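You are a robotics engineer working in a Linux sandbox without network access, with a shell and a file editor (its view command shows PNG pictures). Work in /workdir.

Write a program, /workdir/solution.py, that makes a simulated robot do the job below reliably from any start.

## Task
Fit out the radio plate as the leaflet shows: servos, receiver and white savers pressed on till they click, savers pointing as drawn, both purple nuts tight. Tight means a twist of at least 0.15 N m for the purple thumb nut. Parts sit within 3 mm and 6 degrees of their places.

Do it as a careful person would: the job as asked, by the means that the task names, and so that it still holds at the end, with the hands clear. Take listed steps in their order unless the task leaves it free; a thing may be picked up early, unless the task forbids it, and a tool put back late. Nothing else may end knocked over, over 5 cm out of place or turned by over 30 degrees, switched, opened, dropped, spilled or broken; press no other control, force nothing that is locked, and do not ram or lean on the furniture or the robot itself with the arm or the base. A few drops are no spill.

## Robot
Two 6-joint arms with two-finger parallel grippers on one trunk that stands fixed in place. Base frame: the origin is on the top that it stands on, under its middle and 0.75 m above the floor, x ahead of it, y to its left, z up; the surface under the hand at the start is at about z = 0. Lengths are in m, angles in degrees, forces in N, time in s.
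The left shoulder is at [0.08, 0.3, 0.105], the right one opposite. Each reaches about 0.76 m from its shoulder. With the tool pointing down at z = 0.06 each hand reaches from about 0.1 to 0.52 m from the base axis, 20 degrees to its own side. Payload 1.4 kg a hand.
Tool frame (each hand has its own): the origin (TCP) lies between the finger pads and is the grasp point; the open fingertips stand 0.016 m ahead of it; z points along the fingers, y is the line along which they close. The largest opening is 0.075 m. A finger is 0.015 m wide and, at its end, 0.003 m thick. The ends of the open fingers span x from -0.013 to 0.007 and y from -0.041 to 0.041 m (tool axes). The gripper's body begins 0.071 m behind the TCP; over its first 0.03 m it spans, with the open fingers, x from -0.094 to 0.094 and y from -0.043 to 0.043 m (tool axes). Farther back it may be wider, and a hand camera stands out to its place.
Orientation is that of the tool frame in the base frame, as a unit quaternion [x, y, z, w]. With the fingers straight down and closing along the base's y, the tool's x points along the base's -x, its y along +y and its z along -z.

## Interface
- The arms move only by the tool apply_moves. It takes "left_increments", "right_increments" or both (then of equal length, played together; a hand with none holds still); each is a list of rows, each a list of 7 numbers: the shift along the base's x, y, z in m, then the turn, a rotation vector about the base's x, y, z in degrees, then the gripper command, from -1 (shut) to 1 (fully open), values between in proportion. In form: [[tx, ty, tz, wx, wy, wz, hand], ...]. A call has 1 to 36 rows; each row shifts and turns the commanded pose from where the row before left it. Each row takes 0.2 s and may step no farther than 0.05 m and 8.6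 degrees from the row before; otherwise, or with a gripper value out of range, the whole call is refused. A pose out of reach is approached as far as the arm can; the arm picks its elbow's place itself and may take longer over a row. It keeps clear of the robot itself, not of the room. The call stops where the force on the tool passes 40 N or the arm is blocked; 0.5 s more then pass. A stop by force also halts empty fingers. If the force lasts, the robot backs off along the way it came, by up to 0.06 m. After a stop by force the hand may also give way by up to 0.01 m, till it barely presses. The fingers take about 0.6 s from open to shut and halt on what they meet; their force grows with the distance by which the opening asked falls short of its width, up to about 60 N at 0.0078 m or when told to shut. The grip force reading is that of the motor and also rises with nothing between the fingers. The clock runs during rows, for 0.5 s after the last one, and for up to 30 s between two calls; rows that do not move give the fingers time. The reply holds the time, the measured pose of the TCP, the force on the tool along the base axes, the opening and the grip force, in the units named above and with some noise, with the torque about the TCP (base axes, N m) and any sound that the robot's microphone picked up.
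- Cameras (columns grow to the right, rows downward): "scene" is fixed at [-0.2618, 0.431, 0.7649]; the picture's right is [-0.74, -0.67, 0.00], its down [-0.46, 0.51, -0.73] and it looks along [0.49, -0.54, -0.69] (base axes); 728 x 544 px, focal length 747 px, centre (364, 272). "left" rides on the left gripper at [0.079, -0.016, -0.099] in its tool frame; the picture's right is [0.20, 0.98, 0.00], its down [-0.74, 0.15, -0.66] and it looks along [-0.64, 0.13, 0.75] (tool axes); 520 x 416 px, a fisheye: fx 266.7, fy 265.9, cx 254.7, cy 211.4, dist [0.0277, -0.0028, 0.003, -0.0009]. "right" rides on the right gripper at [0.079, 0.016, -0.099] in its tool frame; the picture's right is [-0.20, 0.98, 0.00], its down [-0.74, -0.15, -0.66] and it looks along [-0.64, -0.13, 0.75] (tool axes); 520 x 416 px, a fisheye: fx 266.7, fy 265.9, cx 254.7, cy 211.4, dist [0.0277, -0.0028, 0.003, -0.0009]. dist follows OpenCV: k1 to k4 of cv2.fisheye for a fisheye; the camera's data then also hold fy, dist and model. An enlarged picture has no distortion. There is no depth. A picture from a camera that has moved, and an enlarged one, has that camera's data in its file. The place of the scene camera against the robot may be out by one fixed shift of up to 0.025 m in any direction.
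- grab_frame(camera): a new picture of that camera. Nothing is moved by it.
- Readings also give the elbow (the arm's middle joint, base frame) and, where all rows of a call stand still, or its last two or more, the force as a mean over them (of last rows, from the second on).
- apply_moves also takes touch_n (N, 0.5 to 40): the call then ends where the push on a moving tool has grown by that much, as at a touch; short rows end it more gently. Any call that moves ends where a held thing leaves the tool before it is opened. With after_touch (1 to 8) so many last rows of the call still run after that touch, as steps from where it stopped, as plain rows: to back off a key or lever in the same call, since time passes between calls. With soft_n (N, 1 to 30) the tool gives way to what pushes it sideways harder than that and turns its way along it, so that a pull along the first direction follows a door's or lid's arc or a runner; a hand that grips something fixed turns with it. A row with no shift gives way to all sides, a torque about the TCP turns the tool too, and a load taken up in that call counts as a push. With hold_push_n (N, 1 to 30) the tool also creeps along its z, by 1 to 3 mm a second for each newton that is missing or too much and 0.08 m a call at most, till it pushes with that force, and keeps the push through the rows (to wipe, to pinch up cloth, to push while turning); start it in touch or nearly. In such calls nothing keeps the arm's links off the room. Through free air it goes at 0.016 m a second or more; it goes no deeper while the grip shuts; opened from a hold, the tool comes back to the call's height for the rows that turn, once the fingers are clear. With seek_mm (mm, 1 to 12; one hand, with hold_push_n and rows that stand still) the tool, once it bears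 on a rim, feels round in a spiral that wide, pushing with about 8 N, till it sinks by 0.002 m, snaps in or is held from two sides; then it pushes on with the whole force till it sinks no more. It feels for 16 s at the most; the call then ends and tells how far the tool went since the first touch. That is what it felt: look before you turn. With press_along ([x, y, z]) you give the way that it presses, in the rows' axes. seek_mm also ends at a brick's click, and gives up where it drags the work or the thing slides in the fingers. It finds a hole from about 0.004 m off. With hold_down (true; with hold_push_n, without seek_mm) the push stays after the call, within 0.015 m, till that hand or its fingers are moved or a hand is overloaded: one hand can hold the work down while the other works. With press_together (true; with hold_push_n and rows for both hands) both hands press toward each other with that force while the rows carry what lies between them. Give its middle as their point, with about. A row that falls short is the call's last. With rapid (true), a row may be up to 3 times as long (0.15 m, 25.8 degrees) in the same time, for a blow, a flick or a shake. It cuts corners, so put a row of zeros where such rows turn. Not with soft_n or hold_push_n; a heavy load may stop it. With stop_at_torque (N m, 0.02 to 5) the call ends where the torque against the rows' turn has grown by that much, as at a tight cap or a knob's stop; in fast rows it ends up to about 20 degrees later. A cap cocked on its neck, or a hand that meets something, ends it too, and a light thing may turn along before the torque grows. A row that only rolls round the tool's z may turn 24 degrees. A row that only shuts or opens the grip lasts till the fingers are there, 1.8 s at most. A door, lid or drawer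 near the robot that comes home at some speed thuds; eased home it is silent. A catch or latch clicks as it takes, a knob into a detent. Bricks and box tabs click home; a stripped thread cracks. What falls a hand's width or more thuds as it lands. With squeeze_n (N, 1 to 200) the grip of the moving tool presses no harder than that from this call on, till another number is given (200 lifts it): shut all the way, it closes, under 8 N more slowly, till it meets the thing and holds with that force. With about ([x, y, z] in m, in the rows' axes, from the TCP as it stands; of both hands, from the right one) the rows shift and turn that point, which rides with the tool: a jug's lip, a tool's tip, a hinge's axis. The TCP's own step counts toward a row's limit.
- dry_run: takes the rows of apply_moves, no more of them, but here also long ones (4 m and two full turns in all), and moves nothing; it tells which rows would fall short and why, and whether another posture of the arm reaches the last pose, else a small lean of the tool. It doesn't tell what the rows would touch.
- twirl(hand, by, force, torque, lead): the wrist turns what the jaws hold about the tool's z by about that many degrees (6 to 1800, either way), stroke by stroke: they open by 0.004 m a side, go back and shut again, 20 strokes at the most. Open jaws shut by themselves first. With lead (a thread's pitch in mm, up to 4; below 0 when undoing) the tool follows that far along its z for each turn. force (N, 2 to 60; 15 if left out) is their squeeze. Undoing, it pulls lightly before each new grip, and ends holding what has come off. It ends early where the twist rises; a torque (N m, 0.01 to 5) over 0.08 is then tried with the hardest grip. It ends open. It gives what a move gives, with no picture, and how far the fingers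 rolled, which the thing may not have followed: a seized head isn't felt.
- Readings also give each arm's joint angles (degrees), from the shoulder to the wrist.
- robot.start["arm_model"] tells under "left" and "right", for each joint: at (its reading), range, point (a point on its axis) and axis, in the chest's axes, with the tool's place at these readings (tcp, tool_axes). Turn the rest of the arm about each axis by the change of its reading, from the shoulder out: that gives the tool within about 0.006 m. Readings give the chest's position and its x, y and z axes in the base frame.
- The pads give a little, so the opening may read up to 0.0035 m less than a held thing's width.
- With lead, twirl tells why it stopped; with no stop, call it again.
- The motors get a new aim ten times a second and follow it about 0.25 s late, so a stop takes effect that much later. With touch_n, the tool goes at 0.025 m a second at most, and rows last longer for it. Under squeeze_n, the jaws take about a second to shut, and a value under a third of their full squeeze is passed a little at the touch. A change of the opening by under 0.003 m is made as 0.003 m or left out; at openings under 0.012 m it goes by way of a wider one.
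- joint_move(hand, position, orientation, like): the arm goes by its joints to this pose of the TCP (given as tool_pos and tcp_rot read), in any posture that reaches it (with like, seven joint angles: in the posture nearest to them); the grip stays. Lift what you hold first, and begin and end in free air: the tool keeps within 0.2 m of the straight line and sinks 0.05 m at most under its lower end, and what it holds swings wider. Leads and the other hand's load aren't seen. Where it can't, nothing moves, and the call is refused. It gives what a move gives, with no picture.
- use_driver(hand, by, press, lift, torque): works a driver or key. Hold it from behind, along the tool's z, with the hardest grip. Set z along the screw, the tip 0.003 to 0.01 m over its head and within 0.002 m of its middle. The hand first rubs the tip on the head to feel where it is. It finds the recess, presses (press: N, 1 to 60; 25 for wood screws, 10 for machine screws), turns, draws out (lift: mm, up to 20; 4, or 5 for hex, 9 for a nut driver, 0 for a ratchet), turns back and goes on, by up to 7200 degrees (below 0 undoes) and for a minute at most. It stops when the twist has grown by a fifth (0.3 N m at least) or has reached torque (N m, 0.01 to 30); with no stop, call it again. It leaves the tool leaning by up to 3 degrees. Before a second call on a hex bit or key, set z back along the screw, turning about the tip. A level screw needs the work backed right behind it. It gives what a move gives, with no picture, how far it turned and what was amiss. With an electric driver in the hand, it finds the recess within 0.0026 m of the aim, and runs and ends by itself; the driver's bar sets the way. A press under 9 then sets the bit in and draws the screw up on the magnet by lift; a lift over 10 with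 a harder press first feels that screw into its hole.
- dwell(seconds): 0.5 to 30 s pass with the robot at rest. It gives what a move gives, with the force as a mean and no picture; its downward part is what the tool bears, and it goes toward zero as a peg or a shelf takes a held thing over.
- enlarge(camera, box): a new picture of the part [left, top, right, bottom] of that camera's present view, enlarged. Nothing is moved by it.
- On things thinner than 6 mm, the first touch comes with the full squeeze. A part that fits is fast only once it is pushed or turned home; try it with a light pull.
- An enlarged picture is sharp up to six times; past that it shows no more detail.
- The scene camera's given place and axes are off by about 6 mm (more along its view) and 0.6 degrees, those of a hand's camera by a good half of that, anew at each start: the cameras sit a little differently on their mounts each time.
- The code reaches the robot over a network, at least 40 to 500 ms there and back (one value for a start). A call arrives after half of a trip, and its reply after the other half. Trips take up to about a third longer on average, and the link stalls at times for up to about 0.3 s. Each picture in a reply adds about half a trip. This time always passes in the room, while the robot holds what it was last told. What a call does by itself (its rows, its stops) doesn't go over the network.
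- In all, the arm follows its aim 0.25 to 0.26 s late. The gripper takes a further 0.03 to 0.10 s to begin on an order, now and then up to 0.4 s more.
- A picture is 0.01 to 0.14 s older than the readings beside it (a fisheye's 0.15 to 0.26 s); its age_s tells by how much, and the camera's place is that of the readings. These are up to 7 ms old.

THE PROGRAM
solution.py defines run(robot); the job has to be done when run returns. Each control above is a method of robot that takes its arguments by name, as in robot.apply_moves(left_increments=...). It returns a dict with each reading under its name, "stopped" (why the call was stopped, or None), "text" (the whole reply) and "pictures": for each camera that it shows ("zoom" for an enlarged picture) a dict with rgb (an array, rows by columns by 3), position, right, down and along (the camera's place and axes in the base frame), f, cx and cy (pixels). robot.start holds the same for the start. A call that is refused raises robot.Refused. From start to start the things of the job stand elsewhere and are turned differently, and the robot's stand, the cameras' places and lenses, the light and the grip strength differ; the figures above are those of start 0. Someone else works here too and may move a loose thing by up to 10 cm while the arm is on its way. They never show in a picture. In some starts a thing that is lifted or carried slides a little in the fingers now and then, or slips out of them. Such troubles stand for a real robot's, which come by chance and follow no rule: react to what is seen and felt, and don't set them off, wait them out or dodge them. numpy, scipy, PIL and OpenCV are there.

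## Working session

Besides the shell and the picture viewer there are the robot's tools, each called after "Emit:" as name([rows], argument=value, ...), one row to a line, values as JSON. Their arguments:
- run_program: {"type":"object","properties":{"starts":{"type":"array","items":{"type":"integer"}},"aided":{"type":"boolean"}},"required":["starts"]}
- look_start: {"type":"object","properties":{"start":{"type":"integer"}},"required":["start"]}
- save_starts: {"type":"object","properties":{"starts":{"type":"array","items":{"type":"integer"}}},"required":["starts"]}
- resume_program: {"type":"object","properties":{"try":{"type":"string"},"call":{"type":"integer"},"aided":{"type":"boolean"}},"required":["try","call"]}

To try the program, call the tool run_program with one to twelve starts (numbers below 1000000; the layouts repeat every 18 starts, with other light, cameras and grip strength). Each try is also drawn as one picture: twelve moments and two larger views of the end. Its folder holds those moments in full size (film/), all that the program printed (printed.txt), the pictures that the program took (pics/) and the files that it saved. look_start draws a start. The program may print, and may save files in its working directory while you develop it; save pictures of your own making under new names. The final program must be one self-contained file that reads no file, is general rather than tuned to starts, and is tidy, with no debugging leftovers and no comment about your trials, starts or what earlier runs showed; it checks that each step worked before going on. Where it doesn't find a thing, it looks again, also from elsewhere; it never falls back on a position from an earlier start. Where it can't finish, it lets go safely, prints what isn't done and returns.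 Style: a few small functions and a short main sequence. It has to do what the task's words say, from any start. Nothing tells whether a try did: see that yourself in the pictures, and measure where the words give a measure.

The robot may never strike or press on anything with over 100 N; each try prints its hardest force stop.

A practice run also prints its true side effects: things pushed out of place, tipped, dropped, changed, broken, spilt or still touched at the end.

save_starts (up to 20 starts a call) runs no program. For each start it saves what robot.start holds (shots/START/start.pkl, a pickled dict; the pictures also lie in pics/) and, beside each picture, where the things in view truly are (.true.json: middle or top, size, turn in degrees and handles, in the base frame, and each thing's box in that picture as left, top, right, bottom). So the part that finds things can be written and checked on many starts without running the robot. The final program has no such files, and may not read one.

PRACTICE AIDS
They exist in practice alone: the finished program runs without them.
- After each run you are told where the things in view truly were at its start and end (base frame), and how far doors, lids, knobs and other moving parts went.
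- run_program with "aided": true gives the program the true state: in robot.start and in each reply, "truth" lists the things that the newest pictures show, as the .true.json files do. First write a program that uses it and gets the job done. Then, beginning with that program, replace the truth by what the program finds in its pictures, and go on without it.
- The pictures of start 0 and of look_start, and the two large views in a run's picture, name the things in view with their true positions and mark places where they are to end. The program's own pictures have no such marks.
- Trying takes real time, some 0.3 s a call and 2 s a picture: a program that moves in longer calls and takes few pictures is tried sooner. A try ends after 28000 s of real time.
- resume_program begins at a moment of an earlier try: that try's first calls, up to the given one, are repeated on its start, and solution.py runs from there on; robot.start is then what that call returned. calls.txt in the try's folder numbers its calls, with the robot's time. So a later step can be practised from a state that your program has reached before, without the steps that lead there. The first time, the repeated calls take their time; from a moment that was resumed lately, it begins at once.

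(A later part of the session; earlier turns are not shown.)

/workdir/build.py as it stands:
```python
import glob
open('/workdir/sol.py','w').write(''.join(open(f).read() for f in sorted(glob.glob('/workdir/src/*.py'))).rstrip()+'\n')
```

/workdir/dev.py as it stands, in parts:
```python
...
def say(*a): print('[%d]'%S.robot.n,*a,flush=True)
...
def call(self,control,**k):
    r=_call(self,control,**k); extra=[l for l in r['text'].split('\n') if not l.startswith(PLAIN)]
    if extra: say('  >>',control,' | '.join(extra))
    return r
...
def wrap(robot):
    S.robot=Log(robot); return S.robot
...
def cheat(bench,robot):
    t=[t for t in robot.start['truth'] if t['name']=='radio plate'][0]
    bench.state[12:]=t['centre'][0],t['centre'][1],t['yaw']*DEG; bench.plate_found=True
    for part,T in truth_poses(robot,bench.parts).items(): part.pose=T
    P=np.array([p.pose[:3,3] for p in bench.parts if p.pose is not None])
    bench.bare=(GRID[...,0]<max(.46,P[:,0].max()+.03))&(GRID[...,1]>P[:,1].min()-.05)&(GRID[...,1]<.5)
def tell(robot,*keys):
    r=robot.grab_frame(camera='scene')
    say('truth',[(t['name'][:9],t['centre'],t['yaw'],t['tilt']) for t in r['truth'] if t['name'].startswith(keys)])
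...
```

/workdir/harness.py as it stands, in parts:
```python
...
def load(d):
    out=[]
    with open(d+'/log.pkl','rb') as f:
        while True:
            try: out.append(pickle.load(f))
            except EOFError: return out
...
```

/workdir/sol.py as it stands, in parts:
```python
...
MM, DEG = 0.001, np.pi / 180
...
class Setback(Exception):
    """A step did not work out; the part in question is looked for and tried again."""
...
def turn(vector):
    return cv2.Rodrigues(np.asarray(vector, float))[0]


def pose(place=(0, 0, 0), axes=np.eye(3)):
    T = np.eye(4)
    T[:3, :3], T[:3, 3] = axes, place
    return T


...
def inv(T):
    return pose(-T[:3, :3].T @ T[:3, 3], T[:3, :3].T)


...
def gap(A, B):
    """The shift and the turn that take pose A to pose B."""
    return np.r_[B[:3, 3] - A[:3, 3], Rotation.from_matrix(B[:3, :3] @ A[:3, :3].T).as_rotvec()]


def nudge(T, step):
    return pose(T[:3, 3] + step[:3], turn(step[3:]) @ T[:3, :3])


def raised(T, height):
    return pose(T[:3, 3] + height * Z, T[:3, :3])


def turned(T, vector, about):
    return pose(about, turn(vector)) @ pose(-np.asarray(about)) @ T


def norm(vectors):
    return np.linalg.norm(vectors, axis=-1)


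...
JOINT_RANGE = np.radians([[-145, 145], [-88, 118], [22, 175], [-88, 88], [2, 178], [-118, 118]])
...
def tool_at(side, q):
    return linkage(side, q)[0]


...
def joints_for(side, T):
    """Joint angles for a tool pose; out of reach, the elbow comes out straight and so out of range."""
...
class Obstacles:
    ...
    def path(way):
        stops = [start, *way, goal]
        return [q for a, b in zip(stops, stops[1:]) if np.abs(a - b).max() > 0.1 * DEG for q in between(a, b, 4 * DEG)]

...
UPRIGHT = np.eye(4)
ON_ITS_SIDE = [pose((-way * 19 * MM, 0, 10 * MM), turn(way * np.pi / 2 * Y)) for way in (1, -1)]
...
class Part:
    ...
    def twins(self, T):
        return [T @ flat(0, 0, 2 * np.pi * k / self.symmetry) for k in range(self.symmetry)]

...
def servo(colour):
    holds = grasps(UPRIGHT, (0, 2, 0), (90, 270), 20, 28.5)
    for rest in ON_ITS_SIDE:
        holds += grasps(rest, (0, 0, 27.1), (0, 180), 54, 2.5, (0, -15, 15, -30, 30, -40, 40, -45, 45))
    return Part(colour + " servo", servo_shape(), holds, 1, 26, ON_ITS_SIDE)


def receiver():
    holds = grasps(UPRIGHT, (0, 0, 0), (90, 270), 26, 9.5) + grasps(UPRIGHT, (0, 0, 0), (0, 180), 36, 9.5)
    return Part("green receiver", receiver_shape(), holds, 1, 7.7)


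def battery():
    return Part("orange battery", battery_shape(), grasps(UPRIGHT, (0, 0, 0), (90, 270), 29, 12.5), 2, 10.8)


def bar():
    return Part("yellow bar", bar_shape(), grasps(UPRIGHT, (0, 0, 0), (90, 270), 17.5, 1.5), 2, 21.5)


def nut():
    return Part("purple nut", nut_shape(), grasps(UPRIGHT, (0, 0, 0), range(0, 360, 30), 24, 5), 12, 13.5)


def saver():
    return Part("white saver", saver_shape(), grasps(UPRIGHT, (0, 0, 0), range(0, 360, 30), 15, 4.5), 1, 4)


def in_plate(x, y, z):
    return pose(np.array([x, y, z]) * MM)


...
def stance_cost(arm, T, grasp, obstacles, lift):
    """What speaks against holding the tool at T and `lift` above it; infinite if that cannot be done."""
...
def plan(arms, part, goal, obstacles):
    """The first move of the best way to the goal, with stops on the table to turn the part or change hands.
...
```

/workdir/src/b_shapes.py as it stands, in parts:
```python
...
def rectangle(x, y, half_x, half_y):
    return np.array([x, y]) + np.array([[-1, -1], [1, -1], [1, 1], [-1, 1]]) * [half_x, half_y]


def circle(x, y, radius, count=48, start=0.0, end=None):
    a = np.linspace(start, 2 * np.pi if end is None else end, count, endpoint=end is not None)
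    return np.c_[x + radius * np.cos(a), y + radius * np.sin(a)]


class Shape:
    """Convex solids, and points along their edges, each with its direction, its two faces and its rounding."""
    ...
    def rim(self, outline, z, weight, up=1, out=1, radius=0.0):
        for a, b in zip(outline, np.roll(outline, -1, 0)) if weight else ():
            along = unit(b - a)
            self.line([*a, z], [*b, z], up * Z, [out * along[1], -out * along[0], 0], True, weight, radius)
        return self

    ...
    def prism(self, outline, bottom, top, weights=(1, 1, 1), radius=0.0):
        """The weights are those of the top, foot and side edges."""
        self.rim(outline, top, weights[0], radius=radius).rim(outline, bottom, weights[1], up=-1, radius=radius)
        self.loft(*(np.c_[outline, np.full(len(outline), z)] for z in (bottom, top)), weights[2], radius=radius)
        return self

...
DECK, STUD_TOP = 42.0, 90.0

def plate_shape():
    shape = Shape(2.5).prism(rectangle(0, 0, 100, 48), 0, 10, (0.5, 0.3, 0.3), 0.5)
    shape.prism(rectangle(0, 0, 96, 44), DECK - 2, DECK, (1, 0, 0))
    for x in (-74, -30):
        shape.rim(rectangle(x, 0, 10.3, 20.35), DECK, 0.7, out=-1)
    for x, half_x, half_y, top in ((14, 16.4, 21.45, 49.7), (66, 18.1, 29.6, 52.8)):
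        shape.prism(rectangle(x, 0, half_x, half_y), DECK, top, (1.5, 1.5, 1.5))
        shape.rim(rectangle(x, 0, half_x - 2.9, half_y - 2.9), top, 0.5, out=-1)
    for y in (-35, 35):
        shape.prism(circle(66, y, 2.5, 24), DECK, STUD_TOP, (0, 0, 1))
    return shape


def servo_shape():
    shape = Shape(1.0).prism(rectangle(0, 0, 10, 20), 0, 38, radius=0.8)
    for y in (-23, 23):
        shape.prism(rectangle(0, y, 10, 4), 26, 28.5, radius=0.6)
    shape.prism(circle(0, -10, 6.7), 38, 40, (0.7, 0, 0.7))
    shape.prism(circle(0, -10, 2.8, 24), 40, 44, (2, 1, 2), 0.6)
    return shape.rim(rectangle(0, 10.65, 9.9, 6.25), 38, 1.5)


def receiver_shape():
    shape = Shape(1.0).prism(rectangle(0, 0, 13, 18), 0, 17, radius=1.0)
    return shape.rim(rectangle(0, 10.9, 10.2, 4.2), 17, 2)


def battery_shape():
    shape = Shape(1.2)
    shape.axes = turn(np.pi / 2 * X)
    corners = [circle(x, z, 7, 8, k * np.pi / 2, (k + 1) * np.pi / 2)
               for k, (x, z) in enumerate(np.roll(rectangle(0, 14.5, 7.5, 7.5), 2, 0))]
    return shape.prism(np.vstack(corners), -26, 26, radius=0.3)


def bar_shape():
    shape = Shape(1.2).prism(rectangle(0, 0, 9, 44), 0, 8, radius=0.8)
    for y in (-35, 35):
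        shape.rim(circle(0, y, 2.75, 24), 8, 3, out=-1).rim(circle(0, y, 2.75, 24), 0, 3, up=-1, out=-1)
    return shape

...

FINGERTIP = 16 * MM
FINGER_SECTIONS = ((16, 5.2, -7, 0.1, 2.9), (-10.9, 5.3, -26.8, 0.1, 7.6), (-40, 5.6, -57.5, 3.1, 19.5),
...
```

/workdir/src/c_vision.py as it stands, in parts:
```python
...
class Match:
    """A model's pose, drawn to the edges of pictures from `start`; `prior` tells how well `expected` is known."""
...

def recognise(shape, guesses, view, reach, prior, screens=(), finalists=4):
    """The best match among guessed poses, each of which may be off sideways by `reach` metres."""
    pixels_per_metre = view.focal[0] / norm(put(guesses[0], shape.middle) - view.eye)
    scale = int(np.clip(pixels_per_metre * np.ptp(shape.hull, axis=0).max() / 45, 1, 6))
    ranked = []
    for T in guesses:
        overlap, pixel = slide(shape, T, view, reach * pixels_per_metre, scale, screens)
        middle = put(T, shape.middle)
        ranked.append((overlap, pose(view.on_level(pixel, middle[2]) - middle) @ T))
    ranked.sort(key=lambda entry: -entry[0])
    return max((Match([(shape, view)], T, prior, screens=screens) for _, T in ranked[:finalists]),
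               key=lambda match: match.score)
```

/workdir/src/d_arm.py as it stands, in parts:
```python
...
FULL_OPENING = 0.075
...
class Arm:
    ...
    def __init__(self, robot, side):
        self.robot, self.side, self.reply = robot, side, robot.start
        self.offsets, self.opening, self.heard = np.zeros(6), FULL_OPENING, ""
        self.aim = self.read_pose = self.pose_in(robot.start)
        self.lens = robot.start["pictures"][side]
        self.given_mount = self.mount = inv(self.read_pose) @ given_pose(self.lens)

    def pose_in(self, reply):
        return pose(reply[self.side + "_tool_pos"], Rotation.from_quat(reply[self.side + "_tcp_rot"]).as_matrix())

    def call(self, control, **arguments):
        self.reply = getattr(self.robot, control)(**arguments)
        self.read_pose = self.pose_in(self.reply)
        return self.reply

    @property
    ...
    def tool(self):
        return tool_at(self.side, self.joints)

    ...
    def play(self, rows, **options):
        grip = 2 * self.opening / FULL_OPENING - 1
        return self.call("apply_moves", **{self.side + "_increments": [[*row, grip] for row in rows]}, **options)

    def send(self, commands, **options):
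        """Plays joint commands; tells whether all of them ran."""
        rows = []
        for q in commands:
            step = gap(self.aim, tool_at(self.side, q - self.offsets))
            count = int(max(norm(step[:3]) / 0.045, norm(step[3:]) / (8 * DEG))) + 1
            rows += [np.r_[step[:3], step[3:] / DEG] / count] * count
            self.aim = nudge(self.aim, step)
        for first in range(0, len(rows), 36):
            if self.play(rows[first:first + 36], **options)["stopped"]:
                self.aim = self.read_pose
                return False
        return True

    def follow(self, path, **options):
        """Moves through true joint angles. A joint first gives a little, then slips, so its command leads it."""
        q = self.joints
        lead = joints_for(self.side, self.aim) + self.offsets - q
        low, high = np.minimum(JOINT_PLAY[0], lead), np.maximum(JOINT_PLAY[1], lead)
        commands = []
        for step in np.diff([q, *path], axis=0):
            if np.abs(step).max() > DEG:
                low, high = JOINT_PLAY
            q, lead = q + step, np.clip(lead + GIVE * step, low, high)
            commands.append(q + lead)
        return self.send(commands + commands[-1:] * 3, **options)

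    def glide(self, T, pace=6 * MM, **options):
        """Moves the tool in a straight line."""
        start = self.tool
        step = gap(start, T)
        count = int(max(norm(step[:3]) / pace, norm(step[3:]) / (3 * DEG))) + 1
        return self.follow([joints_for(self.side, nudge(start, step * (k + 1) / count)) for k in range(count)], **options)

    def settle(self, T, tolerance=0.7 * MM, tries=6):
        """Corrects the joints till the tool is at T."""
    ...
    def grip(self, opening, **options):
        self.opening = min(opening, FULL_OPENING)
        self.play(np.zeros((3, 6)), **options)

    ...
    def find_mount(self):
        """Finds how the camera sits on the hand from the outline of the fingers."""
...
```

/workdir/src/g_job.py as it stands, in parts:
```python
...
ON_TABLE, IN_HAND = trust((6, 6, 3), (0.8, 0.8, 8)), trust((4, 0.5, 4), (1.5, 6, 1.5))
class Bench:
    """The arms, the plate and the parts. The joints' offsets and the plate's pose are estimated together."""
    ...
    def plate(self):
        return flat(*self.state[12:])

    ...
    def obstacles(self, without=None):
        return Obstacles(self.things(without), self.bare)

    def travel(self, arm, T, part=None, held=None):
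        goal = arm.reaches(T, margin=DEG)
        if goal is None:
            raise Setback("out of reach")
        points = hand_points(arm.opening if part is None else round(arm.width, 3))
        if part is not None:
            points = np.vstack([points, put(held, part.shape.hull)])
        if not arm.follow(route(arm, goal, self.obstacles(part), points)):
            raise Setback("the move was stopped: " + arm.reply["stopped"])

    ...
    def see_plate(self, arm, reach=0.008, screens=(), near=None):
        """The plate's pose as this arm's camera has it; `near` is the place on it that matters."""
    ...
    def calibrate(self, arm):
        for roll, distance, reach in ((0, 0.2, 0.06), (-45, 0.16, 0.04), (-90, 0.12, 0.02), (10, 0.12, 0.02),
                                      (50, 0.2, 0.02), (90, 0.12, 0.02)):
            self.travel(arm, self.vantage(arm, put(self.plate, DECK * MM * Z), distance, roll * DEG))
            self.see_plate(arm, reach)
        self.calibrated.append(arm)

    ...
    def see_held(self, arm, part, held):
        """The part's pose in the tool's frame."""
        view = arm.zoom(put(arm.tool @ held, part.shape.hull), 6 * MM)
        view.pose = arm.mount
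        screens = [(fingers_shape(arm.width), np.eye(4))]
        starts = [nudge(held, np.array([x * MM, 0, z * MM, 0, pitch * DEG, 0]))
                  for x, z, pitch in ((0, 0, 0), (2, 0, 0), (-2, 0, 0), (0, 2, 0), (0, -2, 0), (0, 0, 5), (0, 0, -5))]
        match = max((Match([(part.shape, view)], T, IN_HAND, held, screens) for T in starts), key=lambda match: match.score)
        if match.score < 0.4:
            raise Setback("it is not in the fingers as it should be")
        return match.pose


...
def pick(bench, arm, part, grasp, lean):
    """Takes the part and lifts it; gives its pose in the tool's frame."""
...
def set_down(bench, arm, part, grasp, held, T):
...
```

View /workdir/tmp/a.png

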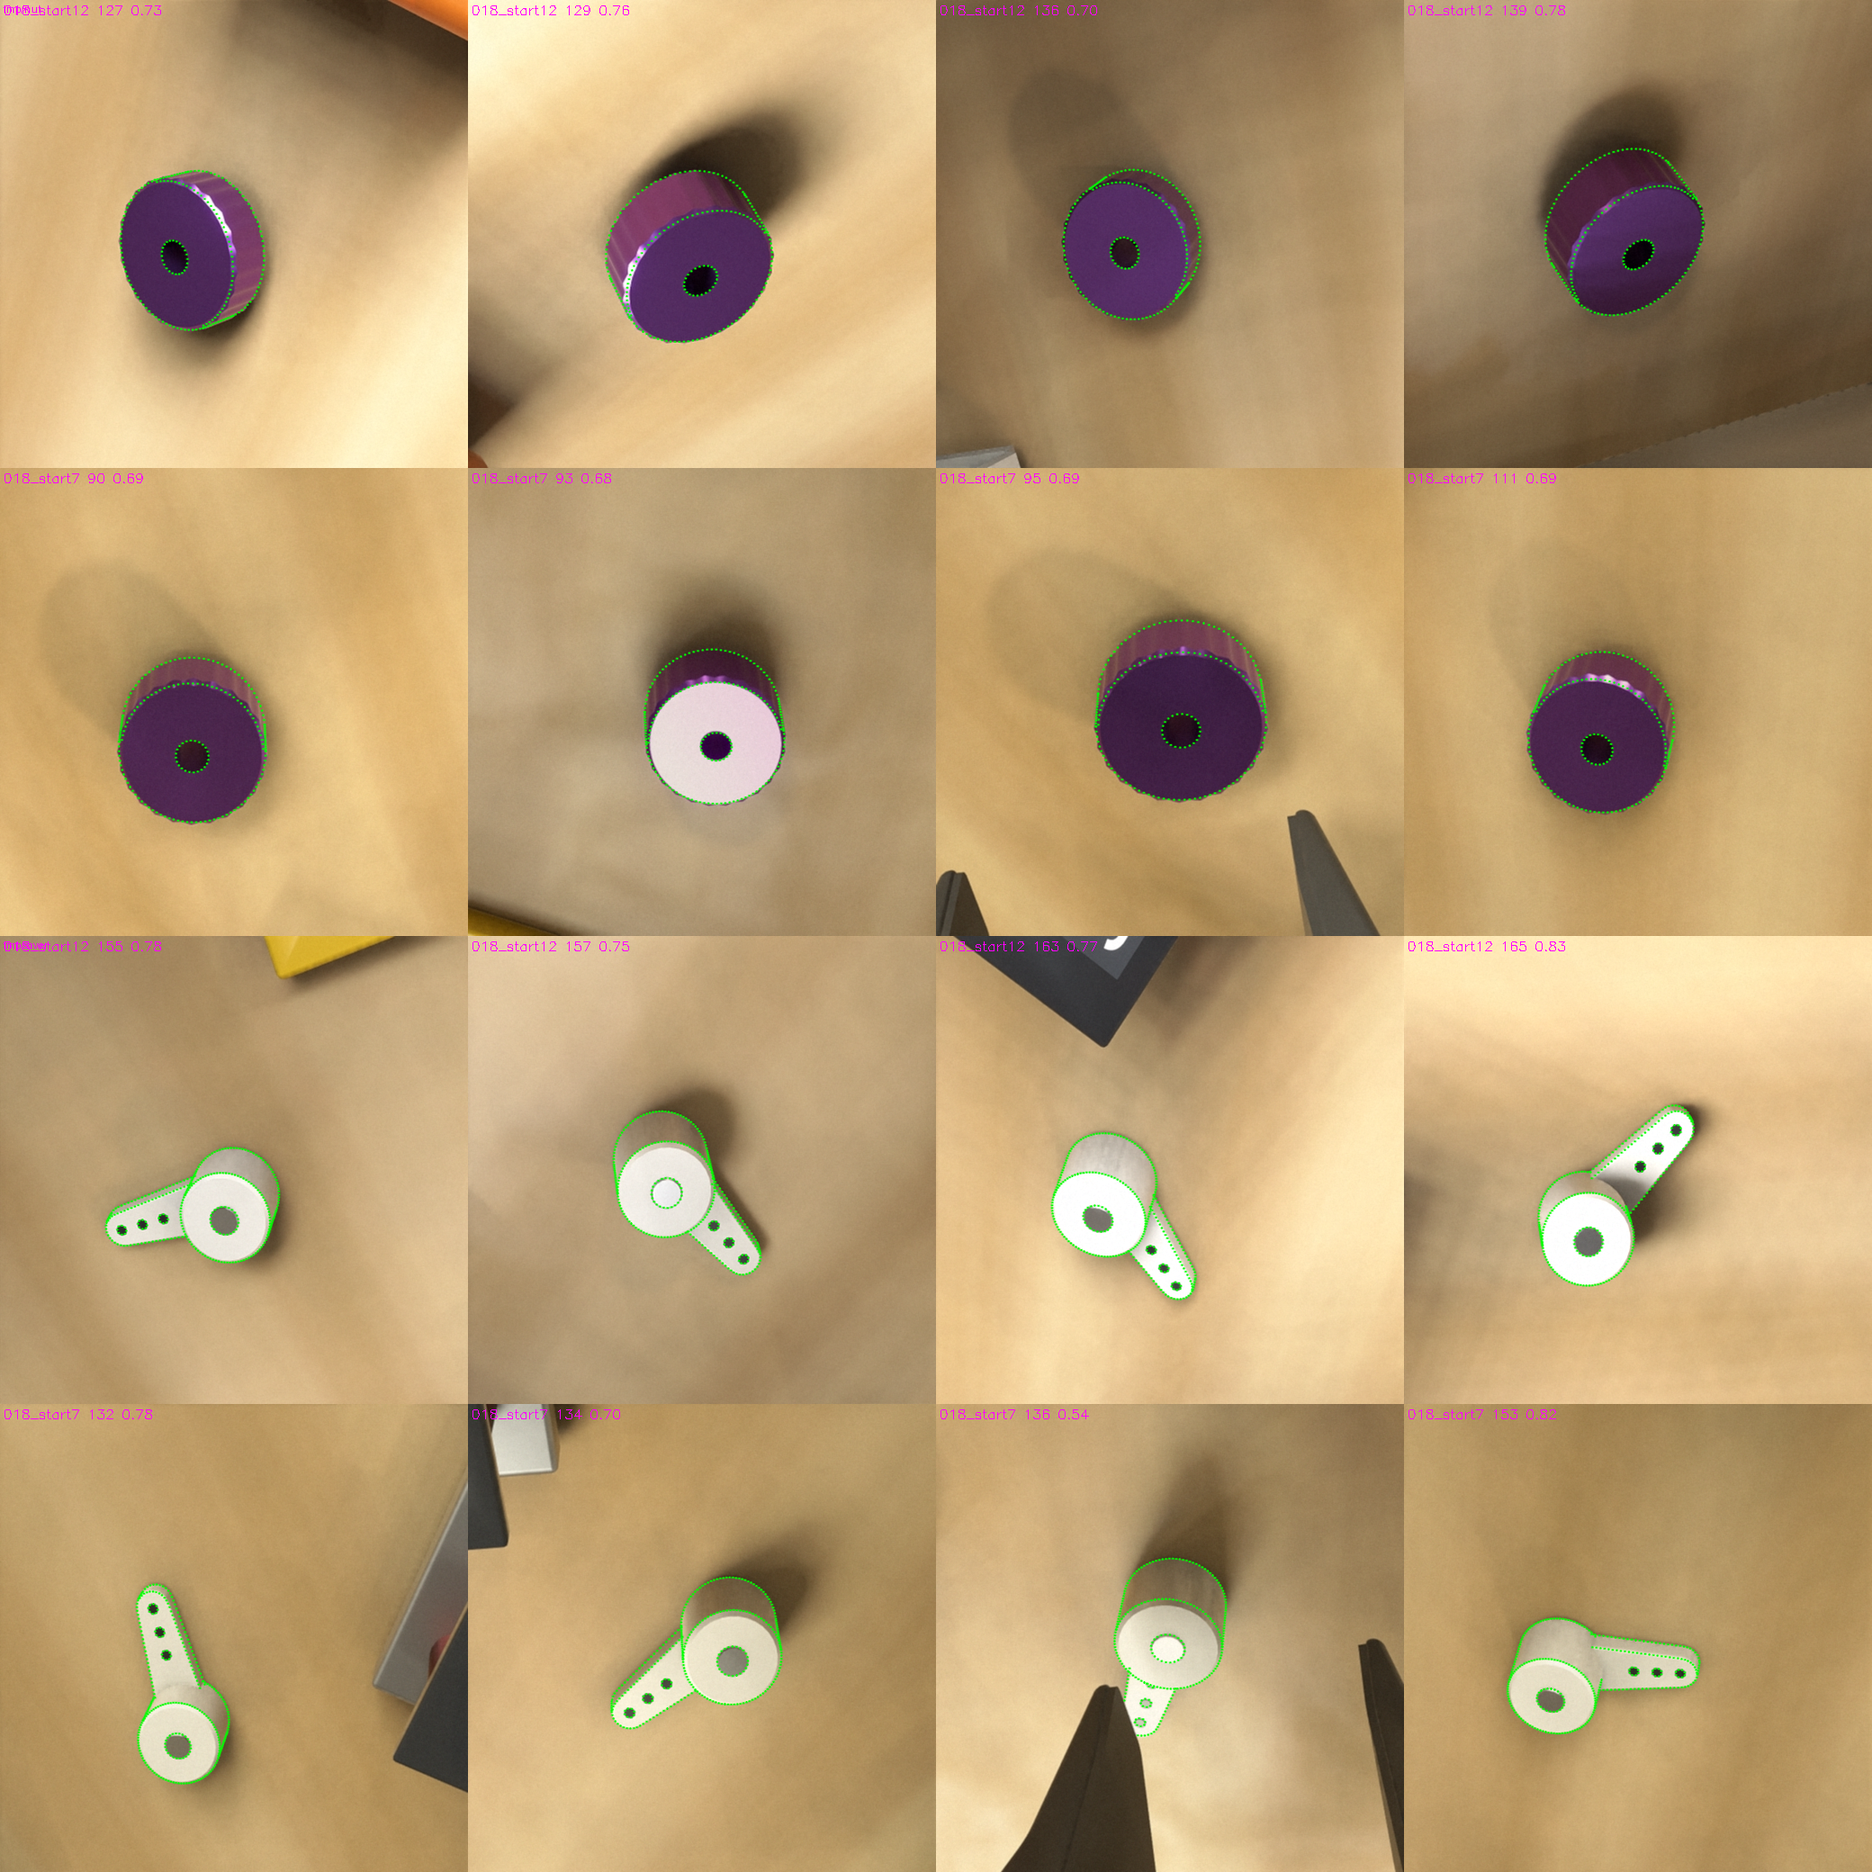

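```bash
cd /workdir; python3 - <<'E'
s=open('src/b_shapes.py').read()
a=s.index('def plate_shape'); b=s.index('FINGERTIP =')
new='''def plate_shape():
    shape = Shape(2.5).prism(rectangle(0, 0, 100, 48), 0, 10, (0.5, 0.2, 0.3), 0.5)
    shape.prism(rectangle(0, 0, 96, 43.9), DECK - 2, DECK, (1, 0, 0))
    for x in (-74, -30):
        shape.rim(rectangle(x, 0, 10.3, 20.35), DECK, 0.5, out=-1)
    for x, half_x, half_y, top in ((14, 16.5, 21.5, 49.5), (66, 18.2, 29.7, 52.5)):
        shape.prism(rectangle(x, 0, half_x, half_y), DECK, top, (1.5, 1.5, 1.5))
    for y in (-35, 35):
        shape.prism(circle(66, y, 2.55, 24), DECK, STUD_TOP, (0, 0, 1))
    return shape


def servo_shape():
    shape = Shape(1.0).prism(rectangle(0, 0, 10, 20), 0.3, 38, radius=0.7)
    for y in (-23, 23):
        shape.prism(rectangle(0, y, 9.5, 4), 26, 28.5, radius=0.6)
    shape.prism(circle(0, -10, 6.6), 38, 40, (0.7, 0, 0.7))
    shape.prism(circle(0, -10, 2.8, 24), 40, 43.8, (2, 1, 2), 0.3)
    return shape.rim(rectangle(0, 10.1, 9.75, 6.15), 38, 1.5)


def receiver_shape():
    shape = Shape(1.0).prism(rectangle(0, 0, 13, 18), 0, 17, radius=1.4)
    return shape.rim(rectangle(0, 11.3, 10, 4.2), 17.2, 2)


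def battery_shape():
    shape = Shape(1.2)
    shape.axes = turn(np.pi / 2 * X)
    corners = [circle(x, z, 7.5, 8, k * np.pi / 2, (k + 1) * np.pi / 2)
               for k, (x, z) in enumerate(np.roll(rectangle(0, 14.5, 7, 7), 2, 0))]
    return shape.prism(np.vstack(corners), -26, 26, radius=0.3)


def bar_shape():
    shape = Shape(1.2).prism(rectangle(0, 0, 9, 44), 0, 8, radius=1.0)
    for y in (-35, 35):
        shape.rim(circle(0, y, 2.85, 24), 8, 3, out=-1).rim(circle(0, y, 2.85, 24), 0, 3, up=-1, out=-1)
    return shape


def nut_shape():
    shape = Shape(0.8).prism(circle(0, 0, 12.45), 4.3, 15, radius=1.2).prism(circle(0, 0, 6.5), 0, 4.3, (0, 1, 1))
    return shape.rim(circle(0, 0, 2.8, 24), 15, 3, out=-1).rim(circle(0, 0, 2.8, 24), 0, 3, up=-1, out=-1)


def saver_shape():
    shape = Shape(0.7).prism(circle(0, 0, 7.55), 0, 11.2, radius=0.2)
    shape.prism(np.vstack([circle(0, -21, 3, 9, np.pi, 2 * np.pi), [[4.5, -5], [-4.5, -5]]]), 0, 3.2, radius=0.3)
    for y in (-13, -17, -21):
        shape.rim(circle(0, y, 0.87, 8), 3.2, 2, out=-1)
    return shape.rim(circle(0, 0, 2.37, 24), 12, 2, out=-1)


'''
open('src/b_shapes.py','w').write(s[:a]+new+s[b:])

s=open('src/c_vision.py').read()
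s=s.replace("def recognise(shape, guesses, view, reach, prior, screens=(), finalists=4):","def recognise(shape, guesses, view, reach, prior, screens=(), expected=None, finalists=4):")
s=s.replace("Match([(shape, view)], T, prior, screens=screens) for _, T","Match([(shape, view)], T, prior, expected, screens) for _, T")
open('src/c_vision.py','w').write(s)

s=open('src/d_arm.py').read()
old=s[s.index("    def send(self"):s.index("    def follow(self")]
new='''    def relax(self):
        """Makes the pose that the arm is in its command, after the robot has changed that by itself."""
        self.call("joint_move", hand=self.side, position=list(self.read_pose[:3, 3]),
                  orientation=list(Rotation.from_matrix(self.read_pose[:3, :3]).as_quat()),
                  like=list(self.reply[self.side + "_joint angles"]))
        self.aim = self.read_pose

    def send(self, commands, **options):
        """Plays joint commands; tells whether all of them ran."""
        rows = []
        for q in commands:
            step = gap(self.aim, tool_at(self.side, np.clip(q - self.offsets, *(JOINT_RANGE + [DEG, -DEG]).T)))
            count = int(max(norm(step[:3]) / 0.045, norm(step[3:]) / (8 * DEG))) + 1
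            rows += [np.r_[step[:3], step[3:] / DEG] / count] * count
            self.aim = nudge(self.aim, step)
        for first in range(0, len(rows), 36):
            reply = self.play(rows[first:first + 36], **options)
            if reply["stopped"] or "out of reach" in reply["text"]:
                self.relax()
                return False
        return True

'''
s=s.replace(old,new)
s=s.replace('''        self.read_pose = self.pose_in(self.reply)
        return self.reply
''','''        self.read_pose, self.snaps = self.pose_in(self.reply), self.snaps + ("heard: snap" in self.reply["text"])
        return self.reply
''').replace('self.offsets, self.opening, self.heard = np.zeros(6), FULL_OPENING, ""','self.offsets, self.opening, self.snaps = np.zeros(6), FULL_OPENING, 0')
open('src/d_arm.py','w').write(s)

s=open('src/g_job.py').read()
s=s.replace('''"the move was stopped: " + arm.reply["stopped"]''','''"the move was cut short"''')
old=s[s.index("        starts = [nudge(held"):s.index("        if match.score < 0.4:\n            raise Setback(\"it is not in")]
new='''        match = recognise(part.shape, [held], view, 3 * MM, IN_HAND, screens, held)
        if match.score < 0.6:
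            guesses = [turned(raised(held, z * MM), pitch * DEG * Y, 10 * MM * Z) for z in (-5, 0, 5) for pitch in range(-30, 31, 6)]
            match = max(match, recognise(part.shape, guesses, view, 8 * MM, IN_HAND, screens, held), key=lambda m: m.score)
'''
s=s.replace(old,new)
open('src/g_job.py','w').write(s)
s=open('dev.py').read()
s+='''
def checkpoint(tag,**k):
    b=k['bench']; r=b.robot
    b.robot=None
    for a in b.arms: a.robot=None
    pickle.dump(k,open('ck_%s.pkl'%tag,'wb')); say('CHECKPOINT',tag)
    b.robot=r
    for a in b.arms: a.robot=r
def restore(robot,run,tag):
    k=pickle.load(open('/workdir/runs/%s/ck_%s.pkl'%(run,tag),'rb')); b=k['bench']; b.robot=robot
    for a in b.arms: a.robot=robot
    for p in b.parts:
        for g in p.grasps: g.rest=next(r for r in [UPRIGHT,*ON_ITS_SIDE] if np.allclose(r,g.rest))
        p.rests=[next(r for r in [UPRIGHT,*ON_ITS_SIDE] if np.allclose(r,q)) for q in p.rests]
    return k
'''
open('dev.py','w').write(s)
E
python3 build.py; cat > exp.py <<'E'
from dev import *
QUIET=[]
def fetch(bench,arm,part,place):
    for k in range(4):
        _,grasp,lean,stop=plan([arm],part,bench.plate@place,bench.obstacles(part))
        held=pick(bench,arm,part,grasp,lean); say('WIDTH',part.name,arm.width)
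        if stop is None: break
        set_down(bench,arm,part,grasp,held,stop)
    goal=min(part.twins(place),key=lambda P:stance_cost(arm,bench.plate@P@inv(held),grasp,bench.obstacles(part),.02))
    bench.travel(arm,raised(bench.plate@goal,part.entry+.012)@inv(held),part,held)
    return grasp,held,goal
class Job:
    def __init__(s,bench,arm,part,grasp,held,goal): s.__dict__.update(locals()); del s.__dict__['s']
    def look(s,tag):
        s.held=s.bench.see_held(s.arm,s.part,s.held); s.plate=s.bench.see_plate(s.arm,screens=[(s.part.shape,s.arm.tool@s.held)],near=s.goal); return s.feel(tag)
    def feel(s,tag):
        s.off=gap(s.goal,inv(s.plate)@s.arm.tool@s.held); say('OFF',s.part.name[:8],tag,s.off/U,'F',s.arm.reply['right_contact_force']); return s.off
    def at(s,h,dx=0,dy=0): return s.plate@pose((dx*MM,dy*MM,h))@s.goal@inv(s.held)
    def trial(s,dx,dy,depth=.006):
        a=s.arm; T=s.at(s.part.entry+.003,dx,dy); a.glide(T,2*MM); a.settle(T,.5*MM,4); s.look('aim %g %g'%(dx,dy))
        a.glide(raised(a.tool,-.003-depth),1.5*MM); s.look('   down'); return s.off[2]<s.part.entry-.003
    def up(s): s.arm.glide(raised(s.arm.tool,s.part.entry+.004-s.off[2]),2*MM)
    def press(s,extra):
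        a=s.arm; T=raised(a.tool,-s.off[2]); a.glide(T,3*MM); s.feel('seat'); n=a.snaps
        for k in range(int(extra/.003)):
            a.send([joints_for('right',raised(a.aim,-.003))+a.offsets]*2); s.feel('press')
            if a.snaps>n: break
        s.look('pressed'); a.glide(a.tool); a.relax(); s.look('relaxed')
    def leave(s):
        s.arm.grip(s.grasp.width+.008); s.arm.glide(raised(s.arm.tool,.03)); s.part.place=s.goal; tell(s.bench.robot,s.part.name[:4],'radio')
E
cat > solution.py <<'E'
import sys; sys.path.insert(0,'/workdir')
from exp import *
def run(robot):
    robot=wrap(robot)
    parts=[servo('blue'),servo('red'),receiver(),battery(),bar(),nut(),nut(),saver(),saver()]
    bench=Bench(robot,parts); cheat(bench,robot); arm=bench.arms[0]
    arm.find_mount(); bench.calibrate(arm)
    part=parts[0]; j=Job(bench,arm,part,*fetch(bench,arm,part,in_plate(-74,0,16))); j.look('hover'); checkpoint('servo',bench=bench,j=j)
    for d in ((0,0),(1.5,0),(-1.5,0),(0,1.5),(0,-1.5),(2.5,0),(0,2.5),(0,-2.5),(-1,-1),(1,1)):
        j.trial(*d); j.up()
    for k in range(5):
        if j.trial(0,0): break
        j.up()
    j.press(.018); j.leave(); checkpoint('servo_done',bench=bench)
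E
```

```text
(no output)
```

Emit:
run_program(starts=[12], aided=true)

```text
start 12: the program ran to its end; ended at 222 s after 171 calls; force stops 0; side effects: none; picture: runs/019_start12/film.png
truly, at the start (base frame, m): radio plate middle [0.187, -0.089, 0.045], turned -114.0 degrees; orange battery pack middle [0.329, -0.06, 0.015], turned 92.0 degrees; yellow battery bar middle [0.343, -0.348, 0.004], turned -99.0 degrees; blue servo middle [0.325, -0.135, 0.01], turned 28.0 degrees; white servo saver middle [0.42, -0.322, 0.006], turned 78.0 degrees; red servo middle [0.32, 0.078, 0.01], turned 41.0 degrees; white servo saver middle [0.182, 0.067, 0.006], turned -138.0 degrees; green receiver middle [0.36, -0.235, 0.009], turned 0.0 degrees; purple thumb nut middle [0.338, 0.006, 0.008], turned 51.0 degrees; purple thumb nut middle [0.489, -0.354, 0.008], turned 131.0 degrees; intake trumpet middle [0.409, 0.273, 0.021], turned -90.0 degrees; intake trumpet middle [0.405, 0.325, 0.021], turned -90.0 degrees; intake trumpet middle [0.405, 0.221, 0.021], turned -90.0 degrees; brass thumb nut middle [0.47, 0.31, 0.008], turned -90.0 degrees; cylinder head middle [0.324, 0.25, 0.017], turned -90.0 degrees; brass thumb nut middle [0.47, 0.245, 0.008], turned -90.0 degrees
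truly, at the end (base frame, m): radio plate middle [0.187, -0.089, 0.045], turned -114.0 degrees; orange battery pack middle [0.329, -0.06, 0.015], turned 92.0 degrees; yellow battery bar middle [0.343, -0.348, 0.004], turned -99.0 degrees; blue servo middle [0.217, -0.021, 0.039], turned -114.0 degrees; white servo saver middle [0.42, -0.322, 0.006], turned 78.0 degrees; red servo middle [0.32, 0.078, 0.01], turned 41.0 degrees; white servo saver middle [0.182, 0.067, 0.006], turned -138.0 degrees; green receiver middle [0.36, -0.235, 0.009], turned 0.0 degrees; purple thumb nut middle [0.338, 0.006, 0.008], turned 51.0 degrees; intake trumpet middle [0.409, 0.273, 0.021], turned -90.0 degrees; intake trumpet middle [0.405, 0.325, 0.021], turned -90.0 degrees; intake trumpet middle [0.405, 0.221, 0.021], turned -90.0 degrees; brass thumb nut middle [0.47, 0.31, 0.008], turned -90.0 degrees; cylinder head middle [0.324, 0.25, 0.017], turned -90.0 degrees; brass thumb nut middle [0.47, 0.245, 0.008], turned -90.0 degrees; intake trumpet middle [0.409, 0.169, 0.021], turned -90.0 degrees
OFF blue ser    down [-1.3 -1.1 25.2  0.2  0.1 -0.2] F [1.3, 1.6, 6.5]
[145] see_held score 0.64/269 [-0.6 -0.2  0.4  0.1 -0.8 -0.1] 0.9s
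[146] see_plate score 0.66/357 (array([-1.2,  0.5,  0.5,  0.3,  0.2,  0.3]), array([ 197.7,  -89.3, -114. ]), array([ 0.1,  0.3, -0.3, -1.6,  1.9,  3.2])) 1.0s
[146] OFF blue ser aim 1 1 [ 0.1  3.  28.1  0.9 -0.1 -0. ] F [1.1, 1.4, -0.6]
[148] see_held score 0.67/300 [ 1.   0.6 -0.5 -0.5  1.2 -0.5] 1.0s
[149] see_plate score 0.66/349 (array([-0.8,  0.2, -0.1,  0.2,  0.1,  0.2]), array([ 197.8,  -89.4, -114. ]), array([ 0.1,  0.3, -0.3, -1.6,  1.9,  3.2])) 1.0s
[149] OFF blue ser    down [-0.5 -0.3 21.1 -0.9  0.7  0.6] F [0.3, 0.3, 0.3]
[152] see_held score 0.67/291 [-1.   0.3  0.6 -0.6 -1.2 -0.2] 1.3s
[153] see_plate score 0.66/348 (array([-1. , -0.2,  0.4,  0. ,  0.1,  0.2]), array([ 197.8,  -89.4, -114. ]), array([ 0.1,  0.3, -0.3, -1.6,  1.9,  3.2])) 0.9s
[153] OFF blue ser aim 0 0 [-0.8  1.3 28.3  1.4  0.7  0.2] F [-0.3, -1.7, -2.1]
[155] see_held score 0.67/296 [ 1.  -0.5 -0.5  0.9  1.2  0.2] 0.9s
[156] see_plate score 0.67/351 (array([-0.6,  0.2, -0.3,  0.1,  0. ,  0.2]), array([ 197.8,  -89.5, -114. ]), array([ 0.1,  0.3, -0.3, -1.6,  1.9,  3.2])) 1.0s
[156] OFF blue ser    down [-0.4 -0.3 21.2  0.3  0.1  0. ] F [0.8, -0.4, 0.8]
[157] OFF blue ser seat [-0.6 -0.9  1.7  0.4  0.1 -0.1] F [1.0, 0.3, 4.9]
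[158] OFF blue ser press [-0.6 -0.7  1.5  0.4  0.1 -0.1] F [2.3, 0.9, 9.0]
[159] OFF blue ser press [-0.6 -0.7  1.4  0.4  0.1 -0.1] F [1.7, 1.2, 11.0]
[160] OFF blue ser press [-0.8 -0.7  1.2  0.4  0.3 -0.2] F [2.7, 1.2, 11.6]
[161] OFF blue ser press [-0.7 -0.6  1.1  0.4  0.3 -0.2] F [2.4, -0.7, 14.4]
[162] OFF blue ser press [-0.8 -0.9  0.9  0.3  0.4 -0.1] F [2.5, -0.9, 15.4]
[163] see_held score 0.55/305 [-0.1  0.1 -0.3 -0.1 -0.4 -0.2] 1.0s
[164] see_plate score 0.66/358 (array([-0.8,  0.6, -0.9, -0.1,  0. ,  0.1]), array([ 197.9,  -89.5, -114. ]), array([ 0. ,  0.3, -0.3, -1.6,  1.9,  3.1])) 1.0s
[164] OFF blue ser pressed [-0.8 -0.5  2.3  0.6  0.6  0.1] F [2.5, -0.9, 15.4]
[167] see_held score 0.56/307 [ 0.3  0.2 -0.2 -0.3  0.3 -0. ] 1.0s
[168] see_plate score 0.68/359 (array([-0.6,  0.4, -0.2,  0. ,  0. ,  0.1]), array([ 197.9,  -89.6, -114. ]), array([ 0. ,  0.3, -0.3, -1.6,  1.9,  3.1])) 1.0s
[168] OFF blue ser relaxed [-1.1 -0.7  2.5  0.3  0.8  0.1] F [-0.7, -0.3, 3.4]
[171] truth [('radio pla', [0.187, -0.089, 0.045], -114.0, 0), ('blue serv', [0.217, -0.021, 0.039], -114.0, 0)]
[171] CHECKPOINT servo_done
```

```bash
cd /workdir; grep -v see_ runs/019_start12/printed.txt | cut -c1-200
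```

```text
[6] find_mount score 0.67/723 [-2.1 -0.1  8.1 -0.1 -0.   0.2] 4.6s
[28] WIDTH blue servo 0.0529
[45] WIDTH blue servo 0.0189
[48] OFF blue ser hover [ 1.1  1.6 37.   0.5  0.6 -0.1] F [0.2, 0.2, 0.6]
[48] CHECKPOINT servo
[55] OFF blue ser aim 0 0 [-3.2 -2.7 28.6 -0.2 -0.8  0. ] F [1.3, 2.4, -0.3]
[58] OFF blue ser    down [-1.8 -3.  26.8 -0.1 -0.4  0. ] F [2.8, 3.0, 7.0]
[66] OFF blue ser aim 1.5 0 [ 1.4 -0.3 28.4  0.9 -0.2  0.1] F [-1.4, -0.7, -3.3]
[69] OFF blue ser    down [ 0.1 -0.7 22.3  0.   0.1 -0. ] F [0.2, 1.6, 0.7]
[77] OFF blue ser aim -1.5 0 [-2.4  1.2 28.4  1.   0.4  0.3] F [1.4, 1.5, 0.2]
[80] OFF blue ser    down [-0.5 -0.4 20.1 -0.3  0.4  0.2] F [0.3, 0.2, 0.8]
[85] OFF blue ser aim 0 1.5 [-1.2  2.4 28.5  1.1 -0.2  0.3] F [-2.3, -1.8, -1.4]
[88] OFF blue ser    down [-0.4 -0.2 21.5 -0.3  0.1  0.1] F [-0.6, 1.1, 2.6]
[96] OFF blue ser aim 0 -1.5 [ 0.4  1.5 27.7  1.4 -0.8 -0.1] F [0.5, 0.3, -2.4]
[99] OFF blue ser    down [-0.3  0.1 19.8  0.7 -0.3 -0.1] F [1.9, 0.9, 0.3]
[107] OFF blue ser aim 2.5 0 [ 2.2 -1.1 28.9  0.3 -0.2  0.1] F [-1.5, -1.9, -2.1]
[110] OFF blue ser    down [ 3.8 -2.  26.6 -0.3 -0.6 -0.1] F [1.1, 2.2, 8.6]
[118] OFF blue ser aim 0 2.5 [-1.6  2.2 28.3  0.6  0.4  0.4] F [-2.5, -2.0, -3.2]
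[121] OFF blue ser    down [-0.5 -0.2 21.3 -0.8  0.8  0.3] F [-0.5, 0.7, 1.9]
[127] OFF blue ser aim 0 -2.5 [-0.9 -0.1 29.2  1.1 -0.1 -0.1] F [-2.3, -2.6, -1.7]
[130] OFF blue ser    down [-0.4 -0.2 20.5  0.6 -0.1 -0.1] F [-0.3, 1.0, 1.6]
[135] OFF blue ser aim -1 -1 [-2.  -2.5 29.4 -0.3 -0.1 -0.5] F [-1.9, -1.7, -2.6]
[138] OFF blue ser    down [-1.3 -1.1 25.2  0.2  0.1 -0.2] F [1.3, 1.6, 6.5]
[146] OFF blue ser aim 1 1 [ 0.1  3.  28.1  0.9 -0.1 -0. ] F [1.1, 1.4, -0.6]
[149] OFF blue ser    down [-0.5 -0.3 21.1 -0.9  0.7  0.6] F [0.3, 0.3, 0.3]
[153] OFF blue ser aim 0 0 [-0.8  1.3 28.3  1.4  0.7  0.2] F [-0.3, -1.7, -2.1]
[156] OFF blue ser    down [-0.4 -0.3 21.2  0.3  0.1  0. ] F [0.8, -0.4, 0.8]
[157] OFF blue ser seat [-0.6 -0.9  1.7  0.4  0.1 -0.1] F [1.0, 0.3, 4.9]
[158] OFF blue ser press [-0.6 -0.7  1.5  0.4  0.1 -0.1] F [2.3, 0.9, 9.0]
[159] OFF blue ser press [-0.6 -0.7  1.4  0.4  0.1 -0.1] F [1.7, 1.2, 11.0]
[160] OFF blue ser press [-0.8 -0.7  1.2  0.4  0.3 -0.2] F [2.7, 1.2, 11.6]
[161] OFF blue ser press [-0.7 -0.6  1.1  0.4  0.3 -0.2] F [2.4, -0.7, 14.4]
[162] OFF blue ser press [-0.8 -0.9  0.9  0.3  0.4 -0.1] F [2.5, -0.9, 15.4]
[164] OFF blue ser pressed [-0.8 -0.5  2.3  0.6  0.6  0.1] F [2.5, -0.9, 15.4]
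[168] OFF blue ser relaxed [-1.1 -0.7  2.5  0.3  0.8  0.1] F [-0.7, -0.3, 3.4]
[171] truth [('radio pla', [0.187, -0.089, 0.045], -114.0, 0), ('blue serv', [0.217, -0.021, 0.039], -114.0, 0)]
[171] CHECKPOINT servo_done
```

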